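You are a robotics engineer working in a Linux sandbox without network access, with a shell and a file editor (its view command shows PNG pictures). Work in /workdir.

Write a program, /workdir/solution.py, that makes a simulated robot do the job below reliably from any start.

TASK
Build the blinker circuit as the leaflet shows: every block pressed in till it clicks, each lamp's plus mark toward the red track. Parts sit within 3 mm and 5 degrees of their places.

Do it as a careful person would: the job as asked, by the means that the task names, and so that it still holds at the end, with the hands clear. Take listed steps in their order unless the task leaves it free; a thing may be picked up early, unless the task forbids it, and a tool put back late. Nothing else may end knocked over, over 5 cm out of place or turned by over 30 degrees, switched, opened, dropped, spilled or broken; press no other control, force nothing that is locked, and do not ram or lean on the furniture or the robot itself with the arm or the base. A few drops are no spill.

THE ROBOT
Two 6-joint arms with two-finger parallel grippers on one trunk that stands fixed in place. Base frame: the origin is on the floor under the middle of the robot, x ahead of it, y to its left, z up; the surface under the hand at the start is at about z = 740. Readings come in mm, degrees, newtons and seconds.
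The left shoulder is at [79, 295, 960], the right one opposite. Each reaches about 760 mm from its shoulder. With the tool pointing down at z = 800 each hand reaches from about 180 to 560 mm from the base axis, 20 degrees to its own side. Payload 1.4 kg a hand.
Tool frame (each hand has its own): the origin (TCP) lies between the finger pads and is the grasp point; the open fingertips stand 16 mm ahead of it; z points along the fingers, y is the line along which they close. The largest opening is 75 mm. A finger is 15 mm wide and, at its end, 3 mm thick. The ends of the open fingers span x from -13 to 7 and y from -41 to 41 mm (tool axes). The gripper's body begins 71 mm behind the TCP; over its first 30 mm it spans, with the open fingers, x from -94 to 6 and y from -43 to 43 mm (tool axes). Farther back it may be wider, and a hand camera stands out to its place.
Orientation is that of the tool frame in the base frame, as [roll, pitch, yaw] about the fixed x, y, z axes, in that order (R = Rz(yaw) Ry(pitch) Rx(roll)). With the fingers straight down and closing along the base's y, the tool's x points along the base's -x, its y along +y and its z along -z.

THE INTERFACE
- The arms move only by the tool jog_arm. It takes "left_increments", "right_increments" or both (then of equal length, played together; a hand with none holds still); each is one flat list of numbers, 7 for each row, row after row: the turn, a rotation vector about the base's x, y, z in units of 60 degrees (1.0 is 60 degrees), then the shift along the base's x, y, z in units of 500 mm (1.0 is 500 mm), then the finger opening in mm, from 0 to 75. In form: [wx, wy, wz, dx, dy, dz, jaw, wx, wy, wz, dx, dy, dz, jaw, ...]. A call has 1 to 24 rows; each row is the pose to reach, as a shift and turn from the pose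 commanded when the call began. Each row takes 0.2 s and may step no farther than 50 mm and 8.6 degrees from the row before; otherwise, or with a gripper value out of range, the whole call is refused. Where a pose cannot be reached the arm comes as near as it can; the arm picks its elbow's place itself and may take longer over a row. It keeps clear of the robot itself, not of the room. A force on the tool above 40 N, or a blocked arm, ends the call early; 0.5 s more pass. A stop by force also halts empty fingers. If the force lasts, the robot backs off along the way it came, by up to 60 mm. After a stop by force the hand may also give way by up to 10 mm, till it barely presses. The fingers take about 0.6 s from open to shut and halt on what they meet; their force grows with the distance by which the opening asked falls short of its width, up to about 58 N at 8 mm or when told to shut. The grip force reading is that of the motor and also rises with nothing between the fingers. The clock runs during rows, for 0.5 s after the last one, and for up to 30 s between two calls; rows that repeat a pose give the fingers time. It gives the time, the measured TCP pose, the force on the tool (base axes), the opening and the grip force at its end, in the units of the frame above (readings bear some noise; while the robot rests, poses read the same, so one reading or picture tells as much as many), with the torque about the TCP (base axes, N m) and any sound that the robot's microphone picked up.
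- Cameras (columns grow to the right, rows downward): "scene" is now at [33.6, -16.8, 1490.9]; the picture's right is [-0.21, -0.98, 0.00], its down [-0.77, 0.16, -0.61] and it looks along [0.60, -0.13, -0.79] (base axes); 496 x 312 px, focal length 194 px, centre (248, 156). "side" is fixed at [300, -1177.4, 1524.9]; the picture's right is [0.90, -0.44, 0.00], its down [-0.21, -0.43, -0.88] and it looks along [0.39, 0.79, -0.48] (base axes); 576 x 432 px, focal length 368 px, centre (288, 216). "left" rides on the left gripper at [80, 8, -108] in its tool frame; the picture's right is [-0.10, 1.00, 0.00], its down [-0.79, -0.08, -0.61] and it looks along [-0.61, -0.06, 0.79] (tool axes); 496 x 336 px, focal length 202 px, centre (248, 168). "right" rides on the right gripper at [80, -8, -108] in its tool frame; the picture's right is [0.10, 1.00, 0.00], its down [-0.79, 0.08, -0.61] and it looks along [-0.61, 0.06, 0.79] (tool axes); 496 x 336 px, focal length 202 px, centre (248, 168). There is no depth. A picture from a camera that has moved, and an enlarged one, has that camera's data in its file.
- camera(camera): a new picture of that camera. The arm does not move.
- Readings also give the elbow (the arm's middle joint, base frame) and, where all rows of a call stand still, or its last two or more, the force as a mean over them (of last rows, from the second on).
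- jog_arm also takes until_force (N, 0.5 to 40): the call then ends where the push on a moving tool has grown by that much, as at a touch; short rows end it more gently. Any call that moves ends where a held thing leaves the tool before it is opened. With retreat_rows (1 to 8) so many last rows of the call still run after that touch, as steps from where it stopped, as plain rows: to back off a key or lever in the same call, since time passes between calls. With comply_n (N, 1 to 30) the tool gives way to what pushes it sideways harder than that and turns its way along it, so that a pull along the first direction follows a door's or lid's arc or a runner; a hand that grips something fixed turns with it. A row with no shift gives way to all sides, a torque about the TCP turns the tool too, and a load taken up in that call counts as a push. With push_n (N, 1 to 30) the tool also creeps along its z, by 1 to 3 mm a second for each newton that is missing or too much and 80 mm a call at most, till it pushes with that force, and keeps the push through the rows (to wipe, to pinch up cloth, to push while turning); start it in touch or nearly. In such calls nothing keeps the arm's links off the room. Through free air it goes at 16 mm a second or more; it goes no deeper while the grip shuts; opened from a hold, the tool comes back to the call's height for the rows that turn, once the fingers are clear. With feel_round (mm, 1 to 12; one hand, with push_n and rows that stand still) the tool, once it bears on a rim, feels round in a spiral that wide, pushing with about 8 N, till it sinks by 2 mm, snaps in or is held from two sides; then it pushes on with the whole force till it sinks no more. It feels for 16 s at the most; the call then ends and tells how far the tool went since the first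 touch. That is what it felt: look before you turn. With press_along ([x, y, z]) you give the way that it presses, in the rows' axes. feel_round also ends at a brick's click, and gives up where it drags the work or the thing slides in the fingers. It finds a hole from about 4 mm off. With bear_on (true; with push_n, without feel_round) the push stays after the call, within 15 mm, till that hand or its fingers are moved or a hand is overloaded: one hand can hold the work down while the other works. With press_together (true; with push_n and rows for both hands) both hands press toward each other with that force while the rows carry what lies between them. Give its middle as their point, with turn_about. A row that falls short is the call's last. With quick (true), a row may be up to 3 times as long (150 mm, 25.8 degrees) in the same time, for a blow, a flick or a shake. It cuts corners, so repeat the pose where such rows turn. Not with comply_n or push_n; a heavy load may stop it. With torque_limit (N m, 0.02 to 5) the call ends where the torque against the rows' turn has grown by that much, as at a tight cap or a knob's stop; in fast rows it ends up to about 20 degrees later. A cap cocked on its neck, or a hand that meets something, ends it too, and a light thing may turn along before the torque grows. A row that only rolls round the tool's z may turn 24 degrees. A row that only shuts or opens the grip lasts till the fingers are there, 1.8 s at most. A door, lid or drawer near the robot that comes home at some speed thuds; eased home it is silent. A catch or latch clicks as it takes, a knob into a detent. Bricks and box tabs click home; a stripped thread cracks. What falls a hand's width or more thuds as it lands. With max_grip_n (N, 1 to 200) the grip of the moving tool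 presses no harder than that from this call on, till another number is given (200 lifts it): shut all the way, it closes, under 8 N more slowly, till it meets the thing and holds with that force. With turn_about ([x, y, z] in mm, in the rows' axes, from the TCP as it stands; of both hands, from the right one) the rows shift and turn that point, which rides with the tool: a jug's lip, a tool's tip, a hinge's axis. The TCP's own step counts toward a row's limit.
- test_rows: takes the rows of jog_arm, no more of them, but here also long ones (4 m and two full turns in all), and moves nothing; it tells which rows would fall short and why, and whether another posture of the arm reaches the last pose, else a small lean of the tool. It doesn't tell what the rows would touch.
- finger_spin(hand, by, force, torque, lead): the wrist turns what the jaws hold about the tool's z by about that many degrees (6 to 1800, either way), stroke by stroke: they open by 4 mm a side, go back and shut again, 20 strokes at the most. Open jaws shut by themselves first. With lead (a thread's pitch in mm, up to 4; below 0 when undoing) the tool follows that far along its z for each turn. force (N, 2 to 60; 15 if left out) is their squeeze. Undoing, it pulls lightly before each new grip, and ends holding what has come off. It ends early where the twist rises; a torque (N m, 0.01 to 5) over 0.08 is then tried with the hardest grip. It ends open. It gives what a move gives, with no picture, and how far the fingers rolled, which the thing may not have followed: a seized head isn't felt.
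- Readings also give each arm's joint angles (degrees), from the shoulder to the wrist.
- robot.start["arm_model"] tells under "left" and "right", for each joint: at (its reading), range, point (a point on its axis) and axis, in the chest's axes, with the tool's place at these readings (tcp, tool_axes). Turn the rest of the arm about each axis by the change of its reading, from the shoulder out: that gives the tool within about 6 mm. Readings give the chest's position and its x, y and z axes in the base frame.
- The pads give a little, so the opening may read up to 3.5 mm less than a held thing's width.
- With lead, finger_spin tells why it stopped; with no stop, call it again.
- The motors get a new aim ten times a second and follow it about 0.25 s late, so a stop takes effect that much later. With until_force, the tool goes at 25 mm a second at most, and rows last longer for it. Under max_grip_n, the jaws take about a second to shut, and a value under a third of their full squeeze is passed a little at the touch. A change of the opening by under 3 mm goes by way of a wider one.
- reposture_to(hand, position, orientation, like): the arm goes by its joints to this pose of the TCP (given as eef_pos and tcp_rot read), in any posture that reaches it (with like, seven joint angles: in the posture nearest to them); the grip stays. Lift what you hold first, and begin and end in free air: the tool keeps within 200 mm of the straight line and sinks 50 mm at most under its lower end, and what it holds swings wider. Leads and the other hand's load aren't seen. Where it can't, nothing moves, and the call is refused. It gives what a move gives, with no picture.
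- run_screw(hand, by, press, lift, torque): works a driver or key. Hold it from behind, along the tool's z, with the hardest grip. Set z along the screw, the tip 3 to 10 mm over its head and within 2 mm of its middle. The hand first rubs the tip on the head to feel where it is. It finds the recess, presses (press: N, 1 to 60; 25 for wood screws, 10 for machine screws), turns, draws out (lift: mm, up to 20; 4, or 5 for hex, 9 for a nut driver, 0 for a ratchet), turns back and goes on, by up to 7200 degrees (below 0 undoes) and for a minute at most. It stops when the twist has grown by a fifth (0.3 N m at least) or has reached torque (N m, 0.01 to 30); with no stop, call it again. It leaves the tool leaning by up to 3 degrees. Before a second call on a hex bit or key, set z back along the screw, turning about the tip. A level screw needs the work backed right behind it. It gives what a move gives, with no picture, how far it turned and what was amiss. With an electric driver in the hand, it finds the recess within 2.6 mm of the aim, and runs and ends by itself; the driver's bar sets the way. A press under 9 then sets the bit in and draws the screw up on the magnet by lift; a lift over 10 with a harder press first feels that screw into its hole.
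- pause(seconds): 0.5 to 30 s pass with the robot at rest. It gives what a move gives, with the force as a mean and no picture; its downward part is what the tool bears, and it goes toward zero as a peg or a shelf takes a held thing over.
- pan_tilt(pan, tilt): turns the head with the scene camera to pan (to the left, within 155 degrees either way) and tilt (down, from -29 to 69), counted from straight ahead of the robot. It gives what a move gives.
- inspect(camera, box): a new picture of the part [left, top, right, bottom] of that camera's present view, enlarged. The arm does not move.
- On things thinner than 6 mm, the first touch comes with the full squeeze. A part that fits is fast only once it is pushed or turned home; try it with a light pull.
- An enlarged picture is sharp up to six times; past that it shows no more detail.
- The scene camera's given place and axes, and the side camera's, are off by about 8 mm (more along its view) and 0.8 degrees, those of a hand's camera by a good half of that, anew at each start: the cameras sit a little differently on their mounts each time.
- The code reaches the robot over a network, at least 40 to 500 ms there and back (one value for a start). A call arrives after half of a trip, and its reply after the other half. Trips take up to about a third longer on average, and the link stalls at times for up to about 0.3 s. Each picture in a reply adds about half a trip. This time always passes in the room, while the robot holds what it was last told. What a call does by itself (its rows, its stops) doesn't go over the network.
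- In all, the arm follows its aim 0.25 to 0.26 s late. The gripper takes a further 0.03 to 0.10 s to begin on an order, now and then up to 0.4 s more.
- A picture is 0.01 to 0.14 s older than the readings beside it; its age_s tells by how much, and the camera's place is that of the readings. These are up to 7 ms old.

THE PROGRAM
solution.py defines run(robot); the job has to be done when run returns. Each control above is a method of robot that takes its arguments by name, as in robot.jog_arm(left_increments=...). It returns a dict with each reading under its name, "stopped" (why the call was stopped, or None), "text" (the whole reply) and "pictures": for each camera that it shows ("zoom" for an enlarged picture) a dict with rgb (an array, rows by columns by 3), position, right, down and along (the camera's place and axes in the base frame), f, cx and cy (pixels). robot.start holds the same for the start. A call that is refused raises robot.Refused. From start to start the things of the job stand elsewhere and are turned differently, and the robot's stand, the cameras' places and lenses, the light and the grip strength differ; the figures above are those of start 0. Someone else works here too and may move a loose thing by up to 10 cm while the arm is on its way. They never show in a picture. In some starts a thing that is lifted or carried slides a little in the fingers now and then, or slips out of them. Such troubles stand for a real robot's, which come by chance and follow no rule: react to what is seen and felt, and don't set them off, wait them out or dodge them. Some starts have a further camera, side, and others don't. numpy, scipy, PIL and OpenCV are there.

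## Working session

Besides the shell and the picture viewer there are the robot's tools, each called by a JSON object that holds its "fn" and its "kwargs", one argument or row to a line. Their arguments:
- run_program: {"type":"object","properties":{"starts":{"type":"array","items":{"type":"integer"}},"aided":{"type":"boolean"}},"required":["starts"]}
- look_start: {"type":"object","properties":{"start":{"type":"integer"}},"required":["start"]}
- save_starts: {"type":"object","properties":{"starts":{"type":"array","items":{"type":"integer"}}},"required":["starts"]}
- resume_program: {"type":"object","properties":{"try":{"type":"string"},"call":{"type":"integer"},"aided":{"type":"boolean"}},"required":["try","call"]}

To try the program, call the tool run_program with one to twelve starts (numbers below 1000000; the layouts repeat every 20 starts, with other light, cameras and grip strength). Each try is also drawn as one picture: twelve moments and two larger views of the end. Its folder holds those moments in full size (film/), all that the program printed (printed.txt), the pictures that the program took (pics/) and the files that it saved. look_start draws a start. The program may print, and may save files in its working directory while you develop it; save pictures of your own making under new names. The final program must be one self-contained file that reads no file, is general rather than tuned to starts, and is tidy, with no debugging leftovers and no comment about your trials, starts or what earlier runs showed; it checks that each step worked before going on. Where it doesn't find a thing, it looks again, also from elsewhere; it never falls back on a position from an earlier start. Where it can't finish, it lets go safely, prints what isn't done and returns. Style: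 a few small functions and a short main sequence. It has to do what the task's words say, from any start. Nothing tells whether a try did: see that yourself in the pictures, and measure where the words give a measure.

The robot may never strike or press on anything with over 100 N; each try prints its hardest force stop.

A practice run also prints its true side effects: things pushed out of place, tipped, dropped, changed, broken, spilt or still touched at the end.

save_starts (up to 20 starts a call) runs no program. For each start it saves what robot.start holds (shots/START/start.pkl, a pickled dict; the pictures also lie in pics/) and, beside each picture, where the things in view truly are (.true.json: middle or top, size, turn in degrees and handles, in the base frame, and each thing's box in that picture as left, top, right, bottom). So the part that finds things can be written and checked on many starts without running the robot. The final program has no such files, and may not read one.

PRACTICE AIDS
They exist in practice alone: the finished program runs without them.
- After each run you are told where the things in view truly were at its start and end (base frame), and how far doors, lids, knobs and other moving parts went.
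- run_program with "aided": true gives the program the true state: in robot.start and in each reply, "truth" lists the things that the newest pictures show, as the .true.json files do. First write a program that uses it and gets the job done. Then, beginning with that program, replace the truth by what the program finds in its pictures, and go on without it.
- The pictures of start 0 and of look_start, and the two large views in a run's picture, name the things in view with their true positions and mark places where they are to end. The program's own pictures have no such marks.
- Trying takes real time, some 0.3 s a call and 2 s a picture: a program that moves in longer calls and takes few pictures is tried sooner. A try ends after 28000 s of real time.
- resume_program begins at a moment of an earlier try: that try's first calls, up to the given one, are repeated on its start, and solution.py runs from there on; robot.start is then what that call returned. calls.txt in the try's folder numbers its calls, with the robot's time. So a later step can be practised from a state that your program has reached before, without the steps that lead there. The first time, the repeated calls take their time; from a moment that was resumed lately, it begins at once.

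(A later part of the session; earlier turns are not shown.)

```bash
cd /workdir; ls; ls dev; wc -l dev/main.py; cat solution.py; sed -n 1,330p dev/main.py
```

```text
dev
mont.py
pics
runs
shots
solution.py
start0
__pycache__
base.py
blk.py
col.py
col2.py
col3.py
core.py
dry.py
ex.py
exp1.py
extra.py
jl.py
kin.py
main.py
main_v1.py
main_v2.py
main_v3.py
main_v4.py
pan.py
reach.py
rec.py
replay.py
rp2.py
stiff.py
sum.py
t1.py
t10.py
t11.py
t12.py
t13.py
t14.py
t15.py
t16.py
t17.py
t18.py
t2.py
t3.py
t4.py
t5.py
t6.py
t7.py
t8.py
t9.py
wrap.py
886 dev/main.py
import sys; sys.path.insert(0,'/workdir/dev')
from wrap import run
"""Builds the two-lamp blinker: finds the panel and the blocks with the hand cameras and presses each block home.

Lengths are in mm and angles in degrees. Poses are 4 x 4 matrices in the panel's frame: its origin is in the middle
of the panel's face, x points toward the red track and z up. A block's frame has its origin in the middle of the
body's underside, and x along the body toward the plus mark or the collector.
"""
from contextlib import suppress
from dataclasses import dataclass
from itertools import product

import cv2
import numpy as np
from numpy.linalg import inv, norm
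from scipy import ndimage
from scipy.spatial.transform import Rotation

# The leaflet's steps: the kind of block, its place on the panel and its turn.
LEAFLET = [("transistor", -50, 95, 0), ("transistor", -50, -135, 0), ("capacitor", -20, -88, 90),
           ("capacitor", -20, 48, 90), ("yellow resistor", 8, 95, 0), ("yellow resistor", 8, -135, 0),
           ("blue resistor", 40, -50, 0), ("blue resistor", 40, 10, 0), ("green lamp", 58, -135, 0),
           ("red lamp", 58, 95, 0), ("key", 92, 138, 90), ("link", -92, 138, 90)]
RELAY = (-92, 138)  # sockets that both hands reach and that stay free till the last step

# The panel's drawing.
SOCKETS = [(x, y + s) for y in (95, -135) for x, s in
           ((67.5, 0), (48.5, 0), (17.5, 0), (-1.5, 0), (-40.5, 0), (-59.5, 9.5), (-59.5, -9.5))]
SOCKETS += [(x, y) for x in (49.5, 30.5) for y in (10, -50)] + [(-20, y) for y in (57.5, 38.5, -78.5, -97.5)]
SOCKETS += [(x, y) for x in (92, -92) for y in (128.5, 147.5, 161.5)]
TRACKS = [[(92, 128.5), (92, -135), (67.5, -135)], [(92, 95), (67.5, 95)], [(92, 10), (49.5, 10)],
          [(92, -50), (49.5, -50)], [(-92, 128.5), (-92, -144.5), (-59.5, -144.5)], [(-92, 85.5), (-59.5, 85.5)],
          [(92, 147.5), (92, 161.5)], [(-92, 147.5), (-92, 161.5)], [(-20, 95), (-20, 57.5)],
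          [(-20, -135), (-20, -97.5)], [(-20, 38.5), (-20, 10), (30.5, 10)], [(-20, -78.5), (-20, -50), (30.5, -50)],
          [(-20, 10), (-59.5, -50), (-59.5, -125.5)], [(-20, -50), (-78.8, 39.8), (-78.8, 104.5), (-59.5, 104.5)]]
TRACKS += [[(a, y), (b, y)] for y in (95, -135) for a, b in ((48.5, 17.5), (-1.5, -40.5))]

# Lowest and highest hue, saturation and brightness, where the panel's white is 1.
COLOURS = {"black": ((-30, 0, 0), (330, 0.3, 0.33)), "grey": ((-30, 0, 0.17), (330, 0.3, 0.74)),
           "white": ((-30, 0, 0.58), (330, 0.2, 9)), "dark": ((-30, 0, 0), (330, 1, 0.65)),
           "red": ((-15, 0.5, 0.2), (11, 1, 9)),
           "orange": ((11, 0.63, 0.3), (28, 1, 9)), "yellow": ((37, 0.6, 0.3), (58, 1, 9)),
           "green": ((100, 0.35, 0.15), (160, 1, 9)), "blue": ((215, 0.5, 0.15), (245, 1, 9))}


@dataclass
class Kind:
    """A kind of block: its colour and width, whether it may be turned end for end, and the marks on its top."""
    colour: str
    width: float = 18.6
    polar: bool = False
    marks: tuple = ()
    pins: tuple = ((9.5, 0), (-9.5, 0))


PLUS = ((12, 6, "white"), (12, -6, "white"))
KINDS = {"transistor": Kind("black", 37.6, True, ((14, 0, "white"), (-12.5, 12, "white"), (-12.5, -12, "white")),
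                            ((9.5, 0), (-9.5, 9.5), (-9.5, -9.5))),
         "capacitor": Kind("orange"), "yellow resistor": Kind("yellow"), "blue resistor": Kind("blue"),
         "green lamp": Kind("green", polar=True, marks=PLUS), "red lamp": Kind("red", polar=True, marks=PLUS),
         "key": Kind("grey", marks=((0, 0, "red"),)), "link": Kind("white", marks=((0, 0, "dark"),))}
LENGTH, HEIGHT, ROUND, PIN = 37.6, 22.0, 1.2, 13.0
TRAY = -8.0   # height of the trays' tops
LOOKOUTS = [(-35, 268), (20, 240), (-80, 300), (0, 340), (-70, 220)]  # places over a tray to look from
CLEAR = 62.0  # height at which a carried block passes over all others
UP = np.array([0.0, 0.0, 1.0])
SHOULDER = np.eye(6)[1]


class Trouble(Exception):
    """A step didn't work."""


@dataclass(eq=False)
class Block:
    kind: Kind
    pose: np.ndarray


# Geometry

def turn(degrees):
    return cv2.Rodrigues(np.radians(np.asarray(degrees, float)))[0]


def unit(vector):
    return vector / norm(vector)


def frame(place=(0, 0, 0), axes=np.eye(3)):
    pose = np.eye(4)
    pose[:3, :3], pose[:3, 3] = axes, place
    return pose


def upright(x, y, z, yaw):
    return frame((x, y, z), turn([0, 0, yaw]))


def hand_pose(place, yaw, lean):
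    """The fingers point down, leaning forward toward the heading yaw."""
    return upright(*place, yaw) @ frame(axes=turn([0, 180 - lean, 0]))


def nudged(pose, step):
    """The pose shifted by step[:3] and turned about its origin by step[3:]."""
    return frame(pose[:3, 3] + step[:3], turn(step[3:]) @ pose[:3, :3])


def step_between(a, b):
    return np.r_[b[:3, 3] - a[:3, 3], Rotation.from_matrix(b[:3, :3] @ a[:3, :3].T).as_rotvec(degrees=True)]


def raised(pose, height):
    return frame(UP * height) @ pose


def carry(pose, points):
    return np.asarray(points) @ pose[:3, :3].T + pose[:3, 3]


def on_face(points):
    points = np.asarray(points, float)
    return np.concatenate([points, np.zeros(points.shape[:-1] + (1,))], -1)


def grid(xs, ys):
    return on_face(np.stack(np.meshgrid(xs, ys), -1))


def slopes(function, x, size=0.01):
    base = function(x)
    return np.array([(function(x + e * size) - base) / size for e in np.eye(len(x))]).T


def spread_of(*deviations, axes=np.eye(3)):
    """The covariance of a pose whose shifts and turns deviate by so much along the given axes."""
    both = np.kron(np.eye(2), axes)
    return both @ np.diag(np.square(deviations)) @ both.T


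def fit_pose(misses, pose, expected, spread, scale):
    """Robust fit of a pose to misses, held to an expected pose. Gives the pose and its covariance."""
    prior = inv(spread)
    for _ in range(5):
        miss, slope = misses(pose), slopes(lambda step: misses(nudged(pose, step)), np.zeros(6))
        weighted = slope.T / (scale ** 2 + miss ** 2)
        covariance = inv(weighted @ slope + prior)
        pose = nudged(pose, covariance @ (prior @ step_between(pose, expected) - weighted @ miss))
    return pose, covariance


# Pictures

class View:
    """A picture with its lens, the pose of its camera, and the colour that white has in it."""

    def __init__(self, picture):
        self.rgb, self.white = picture["rgb"].astype(np.float32), np.full(3, 210.0)
        self.tone = np.sqrt(self.rgb)
        self.f, self.centre = picture["f"], np.array([picture["cx"], picture["cy"]]) - 0.5
        axes = Rotation.from_matrix(np.c_[picture["right"], picture["down"], picture["along"]]).as_matrix()
        self.pose = self.read_pose = frame(picture["position"], axes)

    def pixels(self, points, pose=None):
        pose = self.pose if pose is None else pose
        local = (points - pose[:3, 3]) @ pose[:3, :3]
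        return local[..., :2] / np.maximum(local[..., 2:], 1) * self.f + self.centre

    def at_height(self, pixels, height):
        rays = np.c_[(pixels - self.centre) / self.f, np.ones(len(pixels))] @ self.pose[:3, :3].T
        return self.pose[:3, 3] + rays * (height - self.pose[2, 3]) / np.minimum(rays[:, 2:], -1e-3)

    def masks(self):
        hsv = cv2.cvtColor(np.float32(cv2.GaussianBlur(self.rgb, (0, 0), 0.7) / self.white), cv2.COLOR_RGB2HSV)
        hsv[..., 0] = (hsv[..., 0] + 30) % 360 - 30
        hsv[hsv[..., 2] < 0.17, 1] = 0
        return {name: np.float32(((hsv >= low) & (hsv <= high)).all(2)) for name, (low, high) in COLOURS.items()}


def sample(image, pixels):
    places = pixels.reshape(pixels.shape[0], -1, 2).astype(np.float32)
    values = cv2.remap(image, places, None, cv2.INTER_LINEAR, borderValue=(np.nan,) * 4)
    return values.reshape(pixels.shape[:-1] + image.shape[2:])


def pixel_normals(view, points, ways, pose=None):
    """The picture's directions across lines that run through the points along the ways."""
    normals = (view.pixels(points + ways, pose) - view.pixels(points, pose))[:, ::-1] * [-1, 1]
    return normals / (norm(normals, axis=1, keepdims=True) + 1e-9)


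# Seeing the panel

def track_points():
    points, ways = [], []
    for track in TRACKS:
        for a, b in zip(np.array(track, float), np.array(track[1:], float)):
            for s in np.arange(7, norm(b - a) - 6, 4):
                ways.append((b - a) / norm(b - a))
                points.append(a + s * ways[-1])
    return on_face(points), on_face(ways)


TRACK_POINTS, TRACK_WAYS = track_points()


def search_panel(view, tilts, yaws, reach):
    """Tries camera tilts and turns, and slides the panel's drawing over the picture. Gives the best camera pose."""
    grey, size = view.rgb.min(2), int(max(7, view.f / 18)) | 1
    paper = cv2.morphologyEx(cv2.GaussianBlur(grey, (0, 0), 0.7), cv2.MORPH_CLOSE, np.ones((size, size)))
    ink = np.clip((paper - grey) / (paper + 10), 0, 1) * np.clip((paper / np.percentile(paper, 95) - 0.5) * 5, 0, 1)
    drawing = np.zeros((170, 113), np.float32)
    cv2.polylines(drawing, [np.int32((np.array(t) / 2 + [56, 85]) * 16) for t in TRACKS], False, 1, 1, 8, 4)
    for x, y in SOCKETS:
        cv2.circle(drawing, (int((x / 2 + 56) * 16), int((y / 2 + 85) * 16)), 24, 1, -1, 8, 4)
    drawing = cv2.GaussianBlur(drawing, (0, 0), 1.5)
    drawing -= drawing.mean()
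    n = reach // 2
    plane, best = grid(np.arange(-56 - n, 57 + n), np.arange(-85 - n, 85 + n)) * 2, (-np.inf, None)
    for a, b, yaw in product(tilts, tilts, yaws):
        trial = frame(view.pose[:3, 3], turn([0, 0, yaw]) @ turn([a, b, 0]) @ view.pose[:3, :3])
        flat = cv2.GaussianBlur(np.nan_to_num(sample(ink, view.pixels(plane, trial))), (0, 0), 1.2)
        _, score, _, at = cv2.minMaxLoc(cv2.matchTemplate(np.minimum(flat, 0.15), drawing, cv2.TM_CCORR))
        if score > best[0]:
            trial[:2, 3] -= (np.array(at) - n) * 2
            best = (score, trial)
    return best[1]


def match_tracks(view, pose, reach):
    """Where the printed tracks lie near their expected places: points, their pixels, and the normals there."""
    across, offsets = np.cross(UP, TRACK_WAYS), np.arange(-reach - 4, reach + 4.01, 0.25)
    lines, grey = TRACK_POINTS[:, None] + offsets[:, None] * across[:, None], view.rgb.min(2)
    profile = np.mean([sample(grey, view.pixels(lines + k * TRACK_WAYS[:, None], pose)) for k in (-1, 0, 1)], 0)
    smooth = ndimage.gaussian_filter1d(profile, 2.8, axis=1)
    sides = np.array([np.roll(smooth, 12, 1), np.roll(smooth, -12, 1)])
    paper = sides.min(0)
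    depth = np.nan_to_num((paper - smooth) / (sides.max(0) + 1)) * (paper > 0.8 * sides.max(0))
    depth *= (np.abs(offsets) <= reach) * (1 - 0.3 * (offsets / reach) ** 2)
    rows, best = np.arange(len(lines)), depth.argmax(1)
    weight = np.nan_to_num(0.85 * paper[rows, best, None] - profile).clip(0)
    weight *= np.abs(offsets - offsets[best, None]) < 2.6
    found = TRACK_POINTS + across * ((weight @ offsets) / (weight.sum(1) + 1e-6))[:, None]
    normals = pixel_normals(view, TRACK_POINTS, TRACK_WAYS, pose)
    scale = np.abs(((view.pixels(TRACK_POINTS + across, pose) - view.pixels(TRACK_POINTS, pose)) * normals).sum(1))
    good = (depth[rows, best] > 0.12) & (weight.sum(1) > 0) & (scale > 0.4)
    return TRACK_POINTS[good], view.pixels(found[good], pose), normals[good]


def match_sockets(view, pose, reach):
    """The same for the sockets' dark middles; each one counts twice, along the picture's two axes."""
    offsets = np.arange(-reach - 6, reach + 6.01, 0.5)
    around, bright, points, pixels = grid(offsets, offsets), view.rgb.max(2), [], []
    for socket in on_face(SOCKETS):
        where = view.pixels(socket + around, pose)
        patch = sample(bright, where)
        if np.isnan(patch).mean() > 0.4 or norm(where[0, 0] - where[[0, 1], [1, 0]], axis=1).min() < 0.3:
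            continue
        patch = np.nan_to_num(patch)
        smooth = cv2.GaussianBlur(patch, (0, 0), 2) + 1e3 * (norm(around, axis=2) > reach)
        dark, middle = smooth.min(), around.reshape(-1, 3)[smooth.argmin()]
        ring = patch[np.abs(norm(around - middle, axis=2) - 5.25) < 0.75]
        if dark >= 0.5 * np.median(ring) or np.percentile(ring, 25) < 0.7 * np.median(ring):
            continue
        for _ in range(3):
            weight = (0.7 * dark + 0.3 * np.median(ring) - patch).clip(1e-6) * (norm(around - middle, axis=2) < 2.6)
            middle = np.tensordot(weight, around) / weight.sum()
        points += [socket] * 2
        pixels += [view.pixels(socket + middle, pose)] * 2
    return np.reshape(points, (-1, 3)), np.reshape(pixels, (-1, 2)), np.tile(np.eye(2), (len(points) // 2, 1))


def fit_panel(view, expected, spread, guess=None):
    """The camera's pose over the panel, its covariance, and the marks of the drawing that agree with it."""
    pose = expected if guess is None else guess
    for reach in (7, 4, 2):
        matches = zip(match_tracks(view, pose, reach), match_sockets(view, pose, reach))
        points, pixels, normals = map(np.concatenate, matches)

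        def misses(camera):
            return ((view.pixels(points, camera) - pixels) * normals).sum(1)
        pose, covariance = fit_pose(misses, pose, expected, spread, reach / 4)
    return pose, covariance, points[np.abs(misses(pose)) < 0.5]


# Seeing the blocks

def body_outline(kind, eye):
    """Points on a block's outline as seen from the eye (in the block's frame), each with its edge's way and normal."""
    half = np.array([LENGTH, kind.width, HEIGHT]) / 2 - ROUND
    for along, sign_a, sign_b in product(range(3), (-1, 1), (-1, 1)):
        way, a, b = np.roll(np.eye(3), -along, 0) * [[1], [sign_a], [sign_b]]
        edge = UP * HEIGHT / 2 + (a + b) * half
        normal = unit(np.cross(way, eye - edge))
        normal *= np.sign(normal @ (a + b))
        if min(normal @ a, normal @ b) >= 0:
            for s in np.linspace(0.8 - half[along], half[along] - 0.8, int(half[along] * 1.4)):
                yield edge + way * s + normal * ROUND, way, normal


def pin_outline(kind, eye):
    """The same for the round tips of the pins, as far as the body doesn't hide them."""
    for tip in on_face(kind.pins) + UP * (2 - PIN):
        ray = eye - tip
        side = unit(np.cross(UP, ray))
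        for angle in range(-10, 191, 10):
            normal = turn(unit(ray) * -angle) @ side
            point = tip + 2 * normal
            if np.any(np.abs(point - ray * point[2] / ray[2])[:2] > np.array([LENGTH, kind.width]) / 2):
                yield point, unit(np.cross(normal, ray)), normal


def match_outline(view, pose, points, ways, outward, reach):
    """For the points of an outline: the pixels of the nearest edges, the normals there and the edges' strengths."""
    offsets = np.arange(-reach - 1.5, reach + 1.51, 0.1)
    lines = points[:, None] + offsets[:, None] * outward[:, None]
    profile = np.mean([sample(view.tone, view.pixels(carry(pose, lines + k * ways[:, None])))
                       for k in (-0.5, 0, 0.5)], 0)
    blur = max(2.5, 8 * norm(pose[:3, 3] - view.pose[:3, 3]) / view.f)
    change = np.nan_to_num(norm(ndimage.gaussian_filter1d(profile, blur, axis=1, order=1), axis=2)) * blur
    nearness = (np.abs(offsets) <= reach) * (1 - 0.4 * (offsets / reach) ** 2)
    best = (change * nearness).argmax(1).clip(1, len(offsets) - 2)
    low, peak, high = (change[np.arange(len(points)), best + k] for k in (-1, 0, 1))
    shift = offsets[best] + 0.05 * np.clip((high - low) / np.maximum(2 * peak - low - high, 1e-6), -1, 1)
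    pixels = view.pixels(carry(pose, points + outward * shift[:, None]))
    normals = pixel_normals(view, carry(pose, points), ways @ pose[:3, :3].T)
    return pixels, normals, np.clip(peak / 0.7 - 0.15, 0, 1) * (peak > low) * (peak > high)


def fit_block(view, kind, expected, spread, tool=None, with_pins=False):
    """A block's pose from its outline, and the share of it that the picture bears out. A tool's fingers hide a part."""
```

```bash
cd /workdir; sed -n 330,900p dev/main.py
```

```text
    """A block's pose from its outline, and the share of it that the picture bears out. A tool's fingers hide a part."""
    pose, scale = expected, view.f / norm(expected[:3, 3] - view.pose[:3, 3])
    for reach in (4, 2, 1, 0.7):
        eye = carry(inv(pose), view.pose[:3, 3])
        edges = np.array([*body_outline(kind, eye), *(pin_outline(kind, eye) if with_pins else ())])
        if tool is not None:
            x, y, _ = carry(inv(tool) @ pose, edges[:, 0]).T
            edges = edges[(x > 8) | (np.abs(y) < grip_width(kind, inv(tool) @ pose) / 2 - 2.5)]
        points, ways, outward = np.swapaxes(edges, 0, 1)
        pixels, normals, strength = match_outline(view, pose, points, ways, outward, reach)

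        def misses(block):
            return ((view.pixels(carry(block, points)) - pixels) * normals).sum(1) / scale * (strength > 0)
        pose = fit_pose(misses, pose, expected, spread, reach / 6)[0]
    agrees, body = strength / (1 + (misses(pose) * scale ** 0.5 / 0.8) ** 4), points[:, 2] > -2
    share = np.average(agrees, weights=body * norm(np.cross(ways, unit(eye)), axis=1) + 1e-9)
    return pose, 0.65 * share + 0.35 * agrees[~body].sum() / max(15, (~body).sum()) if with_pins else share


def fit_slid_block(view, kind, tool, held):
    """The pose of a block that may have slid or swung in the fingers since it was held so."""
    def merit(fit):
        return fit[1] - norm(step_between(held, inv(tool) @ fit[0]) * [1, 3, 1, 2, 0.4, 2]) / 80
    guesses = [tool @ nudged(held, np.array([x, 0, z, 0, pitch, 0]))
               for x, z, pitch in product((-5, 0, 5), (-4, 0, 4, 8), (-16, -8, 0, 8, 16))]
    spread = spread_of(2, 1, 2, 1, 5, 1, axes=tool[:3, :3])
    return max((fit_block(view, kind, guess, spread, tool, with_pins=True) for guess in guesses), key=merit)[0]


def marks_seen(view, masks, kind, pose):
    """How much of its least visible mark shows on the top of a block in this pose."""
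    spots = grid([-2.5, 0, 2.5], [-2.5, 0, 2.5])
    return min((np.nan_to_num(sample(masks[colour], view.pixels(carry(pose, spots + [x, y, HEIGHT])))).mean()
                for x, y, colour in kind.marks), default=1)


def top_fits(view, kind, pose):
    """Whether the top of a block in this pose shows its colour and its marks."""
    masks, top = view.masks(), grid(np.linspace(-16, 16, 9), np.linspace(-0.4, 0.4, 5) * kind.width) + UP * HEIGHT
    share = np.nan_to_num(sample(masks[kind.colour], view.pixels(carry(pose, top)))).mean()
    return share > 0.4 and marks_seen(view, masks, kind, pose) > 0.12


def footprints(view, mask, floor):
    """For each patch of the mask, the rectangle on which a block of that outline would stand."""
    mask = cv2.morphologyEx(np.uint8(mask), cv2.MORPH_OPEN, np.ones((3, 3)))
    for contour in cv2.findContours(mask, cv2.RETR_LIST, cv2.CHAIN_APPROX_SIMPLE)[0]:
        hull = cv2.convexHull(contour)
        if -cv2.contourArea(contour, oriented=True) > max(40, 0.4 * cv2.contourArea(hull)):
            low, high = (np.float32(view.at_height(hull[:, 0], floor + h)[:, :2]) for h in (0, HEIGHT))
            area, corners = cv2.intersectConvexConvex(low, high)
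            if 250 < area < 2200:
                yield cv2.minAreaRect(corners)


def find_blocks(view, kind, floor):
    """The poses of the blocks of a kind that stand upright at the floor's height."""
    masks, poses = view.masks(), []
    for (x, y), sides, angle in footprints(view, masks[kind.colour], floor):
        options = [upright(x, y, floor, angle + 90 * k) @ frame((max(0, 18 - sides[k % 2] / 2), 0, 0)) for k in range(4)
                   if abs(sides[1 - k % 2] - kind.width) < 7 and -7 < LENGTH - sides[k % 2] < (18 if kind.polar else 8)]
        best = max(options, key=lambda pose: marks_seen(view, masks, kind, pose), default=None)
        if best is not None and marks_seen(view, masks, kind, best) > 0.12:
            poses.append(best)
    return poses


# The arms

class Arm:
    """One arm. It learns from pictures of the panel where its hand truly is, and moves in the panel's frame."""
    FRICTION = np.array([0.36, 1.05, 0.65, 0.7, 0.75, 0.55])  # by how much each joint trails its command
    PLAY = np.array([0.2, 0.06, 0.02, 0.04, 0.07, 0.05])      # by how much each link trails its motor
    STIFFNESS = np.array([80, 80, 80, 10, 10, 10])            # N m for a radian
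    # Spread of the unknowns: joint offsets, sag, the arm's base, the camera's mount, a rest that varies with place.
    SPREAD = np.r_[1.5, 1.5, 1.5, 3, 3, 2, 1, 1, 1, 30, 30, 10, 1, 1, 5, 1, 1, 1, 0.5, 0.5, 0.5,
                   0.5, 0.5, 0.5, 0.12, 0.12, 0.12]

    def __init__(self, robot, side):
        self.robot, self.side, self.sign = robot, side, 1 if side == "left" else -1
        start, model = robot.start, robot.start["arm_model"][side]
        chest = frame(start["chest position"], np.array(start["chest axes"]).T)
        self.joints = [i for i, axis in enumerate(model["axis"]) if np.any(axis)]
        self.zero, self.limits, pivots, axes = (np.array(model[key])[self.joints]
                                                for key in ("at", "range", "point", "axis"))
        self.pivots, self.axes = carry(chest, pivots), axes @ chest[:3, :3].T / norm(axes, axis=1, keepdims=True)
        self.home = self.read_pose(start)
        self.lens = View(start["pictures"][side])
        self.mount = self.read_mount = inv(self.home) @ self.lens.read_pose
        self.q, self.aim, self.jaw, self.white, self.heard = self.zero, self.zero, 75, self.lens.white, ""
        self.base, self.unknowns, self.covariance = frame(), np.zeros(len(self.SPREAD)), np.diag(self.SPREAD ** 2)
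        self.take_reading(start)

    def read_pose(self, reply):
        axes = Rotation.from_euler("xyz", reply[self.side + "_tcp_rot"], degrees=True).as_matrix()
        return frame(reply[self.side + "_eef_pos"], axes)

    def chain(self, q):
        """The tool's pose in the robot's frame by the arm's drawing, and how it changes with each joint."""
        pose, axes, pivots = np.eye(4), [], []
        for axis, pivot, angle in zip(self.axes, self.pivots, q - self.zero):
            axes.append(pose[:3, :3] @ axis)
            pivots.append(carry(pose, pivot))
            spin = turn(axis * angle)
            pose = pose @ frame(pivot - spin @ pivot, spin)
        pose = pose @ self.home
        return pose, np.vstack([np.radians(np.cross(axes, pose[:3, 3] - pivots)).T, np.transpose(axes)])

    def drawn(self, q):
        return self.chain(q)[0]

    def tool(self, q=None, unknowns=None):
        """The tool's true pose, at present or at given joint readings."""
        x = self.unknowns if unknowns is None else unknowns
        q = (self.q if q is None else q) - self.PLAY * np.tanh((self.aim - self.q) / 0.4)
        pose, slope = self.chain(q)
        lever = np.degrees(slope[2]) + np.cross(slope[3:].T, pose[:3, :3] @ [-44, 0, -120])[:, 2]
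        pose = self.drawn(q + x[:6] + np.r_[0, x[6:9], 0, 0] * lever / 400)
        pose = nudged(frame(self.pivots[0]), x[9:15]) @ frame(-self.pivots[0]) @ pose
        return self.base @ pose @ nudged(frame(), x[15:21] + x[21:])

    def solve(self, goal, drawn=False):
        """Joint readings that bring the tool to the goal, and by how much they miss it."""
        pose_at, axes = (self.drawn, np.eye(6)) if drawn else (self.tool, np.kron(np.eye(2), self.base[:3, :3]))
        weights, found = np.array([1, 1, 1, 4, 4, 4]), []
        for roll in (self.q[5], 80, -80):
            q = np.r_[self.q[:5], roll]
            for _ in range(30):
                miss = step_between(pose_at(q), goal) * weights
                if np.abs(miss).max() < 0.02:
                    return q, 0
                slope = axes @ self.chain(q)[1] * weights[:, None]
                step = np.linalg.solve(slope.T @ slope + 0.05 * np.eye(6), slope.T @ miss)
                q = np.clip(q + step * min(1, 15 / np.abs(step).max()), *(self.limits + [2, -2]).T)
            found.append((q, np.abs(miss).max()))
        return min(found, key=lambda pair: pair[1])

    def effort(self, *goals):
        """How far the wrist has to turn for these poses; infinite where the arm doesn't reach one with ease."""
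        rolls = [0]
        for q, miss in map(self.solve, goals):
            if miss > 0.1 or q[2] < 45 or np.abs(q - self.limits.T).min() < 4:
                return np.inf
            rolls.append(q[5])
        return np.abs(rolls).sum() + np.abs(np.diff(rolls[1:])).sum() / 2

    def take_reading(self, reply):
        self.reply, self.gap, before = reply, reply[self.side + "_finger_gap"], self.q
        self.heard += str(reply.get("heard", ""))
        self.q = np.array(reply[self.side + "_joint angles"])[self.joints]
        self.q = self.solve(self.read_pose(reply), drawn=True)[0]
        keep = np.r_[np.ones(21), np.full(6, 0.95 * np.exp(-norm(self.q - before) / 25))]
        self.unknowns = self.unknowns * keep
        self.covariance = self.covariance * np.outer(keep, keep) + np.diag((1 - keep ** 2) * self.SPREAD ** 2)

    def path(self, a, b, pace):
        """Poses between two sets of joints: the tool goes straight, and turns as the joints would turn it."""
        start, end = self.drawn(a)[:3, 3], self.drawn(b)[:3, 3]
        turning = max(norm(self.chain(q)[1][3:] @ (b - a)) for q in np.linspace(a, b, 4))
        count = int(np.ceil(max(norm(end - start) / 40, turning / 8, 1e-3) / pace))
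        return [frame(start + t * (end - start), self.drawn(a + t * (b - a))[:3, :3])
                for t in np.arange(1, count + 1) / count]

    def jog(self, *aims, jaw=None, pace=1.0, hold=0):
        """Commands the joints through the aims, and keeps the last one for so many more rows."""
        self.jaw, poses = self.jaw if jaw is None else jaw, [self.drawn(self.aim)]
        for a, b in zip((self.aim, *aims), aims):
            poses += self.path(a, b, pace)
        poses += poses[-1:] * hold
        for first in range(1, len(poses), 24):
            steps = np.array([step_between(poses[first - 1], pose) for pose in poses[first:first + 24]])
            rows = np.c_[steps[:, 3:] / 60, steps[:, :3] / 500, np.full(len(steps), self.jaw)]
            reply = self.robot.jog_arm(**{self.side + "_increments": rows.ravel().tolist()})
            self.take_reading(reply)
            if reply["stopped"] or "out of reach" in reply["text"]:
                self.anchor()
                raise Trouble(f"the {self.side} arm was stopped: {reply['stopped'] or 'out of reach'}")
        self.aim = aims[-1]

    def anchor(self):
        """Makes the command known again after a call that ended early."""
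        self.aim, pose = self.q, self.drawn(self.q)
        angles = Rotation.from_matrix(pose[:3, :3]).as_euler("xyz", degrees=True)
        with suppress(self.robot.Refused):
            self.take_reading(self.robot.reposture_to(hand=self.side, position=pose[:3, 3].tolist(),
                                                      orientation=angles.tolist(),
                                                      like=self.reply[self.side + "_joint angles"]))

    def aim_for(self, goal, push=0.0, coming_from=None):
        """The command that takes the tool to the goal against the joints' friction, and pushes down by so many N."""
        q = self.solve(goal)[0]
        way = np.clip((q - (self.q if coming_from is None else coming_from)) / 0.15, -1, 1)
        return q + self.FRICTION * way - np.degrees(np.degrees(self.chain(q)[1][2]) * push / 1000 / self.STIFFNESS)

    def move(self, *goals, **options):
        aims = []
        for goal in goals:
            aims.append(self.aim_for(goal, coming_from=aims[-1] if aims else None))
        self.jog(*aims, **options)

    def settle(self, aim, joints):
        """Goes to a nearby aim while it shakes some joints, which takes their friction away."""
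        self.jog(*[aim + joints * size * (-1) ** k for k, size in enumerate(np.linspace(2.2, 1, 12))], aim, hold=1)

    def picture(self, zoom=None, toward=None):
        """A picture of the hand's camera, enlarged around a point if asked."""
        if zoom:
            size = np.array(self.lens.rgb.shape[1::-1])
            middle = self.lens.pixels(toward, self.tool() @ self.mount)
            corner = np.clip(middle - size / zoom / 2, 0, size - size / zoom)
            reply = self.robot.inspect(camera=self.side, box=np.r_[corner, corner + size / zoom].astype(int).tolist())
        else:
            reply = self.robot.camera(camera=self.side)
        view = View(reply["pictures"]["zoom" if zoom else self.side])
        self.q = self.solve(view.read_pose @ inv(self.read_mount), drawn=True)[0]
        view.pose, view.white = self.tool() @ self.mount, self.white
        return view

    def locate(self, view, tilts, yaws, reach):
        """Searches the view for the panel, and moves the panel's frame to where it lies."""
        pose, _, marks = fit_panel(view, search_panel(view, tilts, yaws, reach), spread_of(10, 10, 15, 3, 3, 3))
        if len(marks) < 60:
            return False
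        shift = nudged(view.pose, step_between(view.pose, pose) * [1, 1, 0, 0, 0, 1]) @ inv(view.pose)
        self.base, view.pose = shift @ self.base, shift @ view.pose
        self.covariance[[9, 10, 14], [9, 10, 14]] += [16, 16, 0.25]
        return self.sight(view, pose)

    def sight(self, view, guess=None):
        """Corrects the arm's model by the panel as the view shows it. Tells whether it showed enough."""
        def shift(x):
            return step_between(view.pose, self.tool(None, x) @ self.mount)
        slope = slopes(shift, self.unknowns)
        pose, covariance, marks = fit_panel(view, view.pose, slope @ self.covariance @ slope.T, guess)
        if len(marks) < 25:
            return False
        seen, before = step_between(view.pose, pose), self.unknowns
        for _ in range(3):
            slope = slopes(shift, self.unknowns)
            spread = slope @ self.covariance @ slope.T
            gain = self.covariance @ slope.T @ inv(spread)
            self.unknowns = before + gain @ (seen - shift(self.unknowns) + slope @ (self.unknowns - before))
        self.covariance = self.covariance - gain @ (spread - covariance) @ gain.T
        view.pose = pose
        paper = sample(view.rgb, view.pixels(marks[:, None] + grid([-6, 6], [-6, 6]).reshape(-1, 3)))
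        self.white = view.white = np.nanpercentile(paper, 75, axis=(0, 1))
        return True

    def measure_mount(self, views):
        """Finds where the camera sits from the open fingertips, which alone stay dark in all the views."""
        view, grey = views[0], np.max([v.rgb.mean(2) for v in views], 0)
        tips, seen = np.array([(4.7, s * (self.gap / 2 + 2), 16) for s in (-1, 1)]), []
        for tip in tips:
            left, top = view.pixels(tip, self.mount).astype(int) - 45
            window = grey[top:top + 90, left:left + 90]
            parts = ndimage.label(ndimage.binary_opening(window < np.percentile(window, [2, 75]).mean()))[0]
            rows, columns = np.nonzero(parts == np.bincount(parts[parts > 0], minlength=2).argmax())
            end = rows < rows.min() + view.f / 100
            seen.append((left + columns[end].mean(), top + rows[end].mean()))

        def misses(camera):
            return (view.pixels(tips, camera) - seen).ravel()
        mount = self.mount
        for scale in (20, 4, 1):
            mount = fit_pose(misses, mount, self.mount, spread_of(10, 10, 10, 0.01, 0.01, 0.01), scale)[0]
        if np.abs(misses(mount)).max() > 4 or norm(mount[:3, 3] - self.mount[:3, 3]) > 25:
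            return False
        self.mount, self.covariance = mount, np.diag(self.SPREAD ** 2)
        return True

    def rest(self):
        """Takes the hand up and out to its own side."""
        here, away = self.drawn(self.q), hand_pose((300, self.sign * 330, 950), 0, 5)
        if norm(here[:3, 3] - away[:3, 3]) > 40:
            self.jog(*[self.solve(goal, drawn=True)[0] for goal in (raised(here, max(0, 900 - here[2, 3])), away)])


# The steps

def find_panel(arm):
    """Looks over the table in front of the robot till the panel shows."""
    arm.base = frame((-400, 0, -770))
    for (x, y), yaws in product(((-60, 110), (-90, 10), (-40, 260)), (range(-12, 13, 3), range(-45, 46, 3))):
        arm.move(hand_pose((x, arm.sign * y, 190), 0, 0), jaw=75, hold=2)
        if arm.locate(arm.picture(), (-6, -3, 0, 3, 6), yaws, 240):
            return
    raise Trouble("the panel wasn't found")


def calibrate(arm):
    """Measures the fingertips against the white panel, and learns the arm's errors from a few postures."""
    views = []
    for x, y, yaw in ((-60, 70, 0), (-50, 90, -35), (-40, 40, -15), (-70, 50, 15), (-30, 80, -60)):
        arm.move(hand_pose((x, arm.sign * y, 100), arm.sign * yaw, 0), jaw=75, hold=2)
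        views.append(arm.picture(2, carry(arm.tool(), UP * 16)))
        if len(views) >= 3 and arm.measure_mount(views):
            break
    else:
        raise Trouble(f"the {arm.side} fingertips weren't seen")
    for x, y, z, yaw, lean in ((-20, 70, 75, -80, 15), (-50, 60, 90, 0, 20), (-40, 180, 110, 0, 10)):
        arm.move(hand_pose((x, arm.sign * y, z), arm.sign * yaw, lean), hold=2)
        view = arm.picture()
        arm.sight(view, search_panel(view, (-2, 0, 2), (-2, 0, 2), 20))


def sight_panel(arm):
    """Takes a new bearing on the panel, and searches for it if it isn't where it was."""
    view = arm.picture()
    return arm.sight(view) or arm.locate(view, (0,), range(-40, 41, 2), 180)


def survey(arm, place, blocks):
    """Looks from a place at the tray on the arm's side, and adds the blocks that stand there to those known."""
    arm.move(hand_pose((place[0], arm.sign * place[1], 130), 0, -5), jaw=75, hold=2)
    sight_panel(arm)
    view = arm.picture(1.7, np.array([place[0] + 25, arm.sign * place[1], TRAY]))
    for kind in KINDS.values():
        for pose in find_blocks(view, kind, TRAY):
            if abs(pose[1, 3]) > 180 and all(norm((pose - b.pose)[:3, 3]) > 15 for b in blocks if b.kind is kind):
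                blocks.append(Block(kind, pose))


def gather(arms, blocks, kind, count):
    """The loose blocks of a kind. Where fewer than count are known, looks for them from several places."""
    for place, arm in product(LOOKOUTS, arms):
        if sum(block.kind is kind for block in blocks) >= count:
            break
        make_room(arms, arm)
        survey(arm, place, blocks)
    if not any(block.kind is kind for block in blocks):
        raise Trouble("the block wasn't found")
    return [block for block in blocks if block.kind is kind]


def make_room(arms, arm):
    for other in arms:
        if other is not arm:
            other.rest()


def grip_pose(quarter):
    """The hand in a block's frame. Even quarters take the block by its long faces."""
    return upright(0, 0, 0, 90 * quarter) @ hand_pose((-5, 0, 21.5), 0, 20)


def grip_width(kind, grip):
    return kind.width if abs(grip[1, 1]) > 0.7 else LENGTH


def best_leg(arms, source, goals, quarters):
    """The effort, arm, grip and goal of the easiest way to take a block to one of the goals."""
    legs = [(arm.effort(source @ grip, goal @ grip), arm, grip, goal)
            for arm, grip, goal in product(arms, map(grip_pose, quarters), goals)]
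    return min(legs, key=lambda leg: leg[0])


def plan(arms, blocks, target):
    """Chooses a block and its next leg: to the target, or else to the relay sockets for the other hand."""
    goals = [target] if blocks[0].kind.polar else [target, target @ upright(0, 0, 0, 180)]
    blocks = sorted(blocks, key=lambda block: norm(block.pose[:3, 3] - target[:3, 3]))
    effort, *leg = best_leg(arms, blocks[0].pose, goals, (0, 2))
    if effort < np.inf:
        return blocks[0], *leg, True
    relays = [upright(*RELAY, 0, yaw) for yaw in (90, -90)]
    relays = [relay for relay in relays if best_leg(arms, relay, goals, (0, 2))[0] < np.inf]
    for quarters in ((0, 2), (1, 3)) if relays else ():
        effort, *leg = best_leg(arms, blocks[0].pose, relays, quarters)
        if effort < np.inf:
            return blocks[0], *leg, False
    raise Trouble("no hand reaches both the block and its place")


def look_again(arm, block):
    """Finds the block anew from where the hand is. Tells whether it still stands as thought."""
    view = arm.picture(2.5, carry(block.pose, UP * HEIGHT / 2))
    poses = find_blocks(view, block.kind, block.pose[2, 3])
    poses += [] if block.kind.polar else [pose @ upright(0, 0, 0, 180) for pose in poses]
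    poses = [pose for pose in poses if norm(step_between(pose, block.pose)) < 20] + [block.pose]
    block.pose = fit_block(view, block.kind, poses[0], spread_of(3, 3, 0.3, 0.2, 0.2, 3))[0]
    return top_fits(view, block.kind, block.pose)


def pick(arm, block, grip):
    """Takes the block out of its holes. Gives its pose in the hand."""
    width, goal = grip_width(block.kind, grip), block.pose @ grip
    arm.move(raised(goal, 32), jaw=width + 18)
    arm.move(goal, pace=0.25)
    if norm(step_between(arm.tool(), goal)[:3]) > 1.5:
        arm.move(goal, pace=0.25)
    arm.jog(arm.q, jaw=0, hold=2)
    if abs(arm.gap - width) > 4:
        raise Trouble("the fingers didn't get the block")
    held = inv(arm.tool()) @ block.pose
    held = nudged(held, step_between(held, inv(grip)) * [0, 1, 0, 1, 0, 1])
    arm.move(raised(goal, 20), pace=0.2)
    arm.move(raised(goal, CLEAR - block.pose[2, 3]))
    return held


def view_held(arm, kind, held):
    """A close picture of the block in the hand, and the tool's pose."""
    if abs(arm.gap - grip_width(kind, held)) > 4:
        raise Trouble("the block has left the fingers")
    sight_panel(arm)
    return arm.picture(3.4, carry(arm.tool() @ held, UP * 9)), arm.tool()


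def see_carried(arm, kind, held, in_doubt):
    """The pose in the hand of a block that hangs in the air. Blur shrinks its outline: it is nearer than it seems."""
    view, tool = view_held(arm, kind, held)
    pose, share = fit_block(view, kind, tool @ held, spread_of(2, 2, 0.8, 1, 1, 0.8), tool, with_pins=True)
    if in_doubt or share < 0.6:
        pose = fit_slid_block(view, kind, tool, held)
    return inv(tool) @ frame(0.01 * (view.pose - pose)[:3, 3]) @ pose


def see_touching(arm, kind, held):
    """The pose in the hand of a block whose pins stand on the panel, which tells its height."""
    view, tool = view_held(arm, kind, held)
    height = carry(tool @ held, on_face(kind.pins) - UP * PIN)[:, 2].min()
    return inv(tool) @ fit_block(view, kind, raised(tool @ held, -height), spread_of(3, 3, 0.15, 1, 1, 1), tool)[0]


def landing(arm, held, goal):
    """The joints at which the pins would land if the shoulder alone went down, and how far off that is."""
    q = arm.q
    for _ in range(2):
        q = q + SHOULDER * (PIN + 0.3 - (arm.tool(q) @ held)[2, 3]) / arm.chain(q)[1][2, 1]
    return q, step_between(arm.tool(q) @ held, goal)


def wrist_change(arm, held, goal, tolerance):
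    """The turns of the wrist that would make the pins land in their sockets; none where they land near enough."""
    q, miss = landing(arm, held, goal)
    slope = slopes(lambda q: step_between(goal, arm.tool(q) @ held), q)[np.ix_([0, 1, 2, 5], [1, 3, 4, 5])]
    change = np.linalg.solve(slope, miss[[0, 1, 2, 5]] * [1, 1, 0, abs(miss[5]) > 0.8])[1:]
    needed = norm(miss[:2]) + 0.1 * abs(miss[5]) > tolerance
    return np.r_[0, 0, 0, change * (np.abs(change) > [0.06, 0.08, 0.6]) * needed]


def line_up(arm, held, goal):
    """Hovers the pins over their sockets so closely that the shoulder alone can lower them in."""
    q = arm.solve(raised(goal, PIN) @ inv(held))[0]
    arm.move(arm.tool(q + SHOULDER * 7.5 / arm.chain(q)[1][2, 1]), pace=0.2, hold=1)
    sag, gain, wanted = np.array([0, 0, 0, 0.1, 0, 0]), 0, arm.q
    for tries in range(12):
        if not sight_panel(arm):
            raise Trouble("the panel isn't in sight")
        sag += gain * (arm.q - wanted)
        change = wrist_change(arm, held, goal, 0.45 + 0.03 * tries)
        if not change.any():
            break
        if (arm.tool() @ held)[2, 3] < PIN + 2.5:
            gain = 0
            arm.jog(arm.q - SHOULDER * (arm.FRICTION + 0.9 + 0.1 * tries), hold=1)
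        else:
            gain, wanted = np.r_[0.6, 0.6, 0.6, 0.4 * (change[3:] != 0)], arm.q + change
            arm.settle(wanted - sag, change != 0)
    return landing(arm, held, goal)[0]


def enter(arm, held, goal):
    """Lowers the pins onto their sockets, wiggles the wrist and pushes lightly. Tells whether they went in."""
    low = line_up(arm, held, goal) + SHOULDER * (arm.FRICTION + 0.55)
    swing = np.linspace(arm.q + SHOULDER * arm.FRICTION * 0.7, low, 8)
    wiggle = [low + np.r_[0, 0, 0, turn([0, 0, 72 * k])[:2, 0], 0] * (1.3 + 0.09 * k) for k in range(11)]
    deeper = np.linspace(low, arm.aim_for(raised(goal, 7) @ inv(held), push=3.5), 4)
    arm.jog(*swing, *wiggle, *deeper, hold=1)
    return (arm.tool() @ held)[2, 3] < PIN - 3.5


def press(arm, held, goal, till_click):
    """Presses the block down, lightly or till it clicks. Tells whether it has got there."""
    start = arm.q
    for push in (5, 10, 15, 20) if till_click else (2,):
        if "snap" not in arm.heard:
            arm.jog(arm.aim_for(goal @ inv(held), push, start), pace=0.1, hold=1)
    return "snap" in arm.heard or not till_click and (arm.tool() @ held)[2, 3] < 3


def insert(arm, block, picked, goal, till_click):
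    """Carries the block to the goal and sets it into the sockets, looking anew after each miss."""
    arm.move(raised(goal, CLEAR) @ inv(picked))
    for tries in range(21):
        if tries % 3 == 0:
            arm.move(goal @ frame((0, 9 * (-1) ** tries, 38)) @ inv(picked), hold=2)
            held = see_carried(arm, block.kind, picked, in_doubt=tries > 0)
        arm.heard = ""
        if not enter(arm, held, goal):
            held = see_touching(arm, block.kind, held)
        elif press(arm, held, goal, till_click):
            block.pose = goal
            return
        arm.move(raised(goal, 30) @ inv(held), pace=0.25)
    raise Trouble("the block didn't go into its sockets")


def let_go(arm):
    arm.jog(arm.q, hold=1)
    arm.jog(arm.aim, jaw=min(75, arm.gap + 14), hold=1)
    arm.move(raised(arm.tool(), 25), pace=0.3)
    arm.move(raised(arm.tool(), CLEAR - 25))


def transfer(arm, block, grip, goal, till_click):
    """Takes the block to the goal. If that fails, it is set down where it came from."""
    try:
        insert(arm, block, pick(arm, block, grip), goal, till_click)
    except Trouble:
        if arm.jaw == 0 and arm.gap > 10:
            home = block.pose @ grip
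            arm.move(raised(arm.tool(), max(0, home[2, 3] + CLEAR - arm.tool()[2, 3])), raised(home, CLEAR))
            arm.move(raised(home, 18), home, pace=0.15)
        raise
    finally:
        let_go(arm)


def install(arms, blocks, name, target, count):
    """Gets one of the count blocks of this name that are left to click in at the target. Tells whether it did."""
    for _ in range(7):
        try:
            block, arm, grip, goal, last = plan(arms, gather(arms, blocks, KINDS[name], count), target)
            make_room(arms, arm)
            arm.move(raised(block.pose @ grip, CLEAR), jaw=75, hold=2)
            arm.sight(arm.picture())
            if not look_again(arm, block):
                blocks.remove(block)
                raise Trouble("the block isn't where it was")
            transfer(arm, block, grip, goal, last)
            if last:
                blocks.remove(block)
                return True
        except Trouble as trouble:
            print(f"{name}: {trouble}")
    return False


def run(robot):
    arms, blocks, steps = [Arm(robot, side) for side in ("left", "right")], [], list(LEAFLET)
    try:
        for arm in arms:
            make_room(arms, arm)
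            find_panel(arm)
            calibrate(arm)
            survey(arm, LOOKOUTS[0], blocks)
        while steps:
            name, x, y, yaw = steps[0]
            if not install(arms, blocks, name, upright(x, y, 0, yaw), sum(step[0] == name for step in steps)):
                break
            steps.pop(0)
    except (Trouble, robot.Refused) as trouble:
        print(trouble)
    for arm in arms:
        with suppress(Trouble, robot.Refused):
            arm.rest()
    print("Not done: " + ", ".join(step[0] for step in steps) if steps else "All blocks have clicked in.")
```

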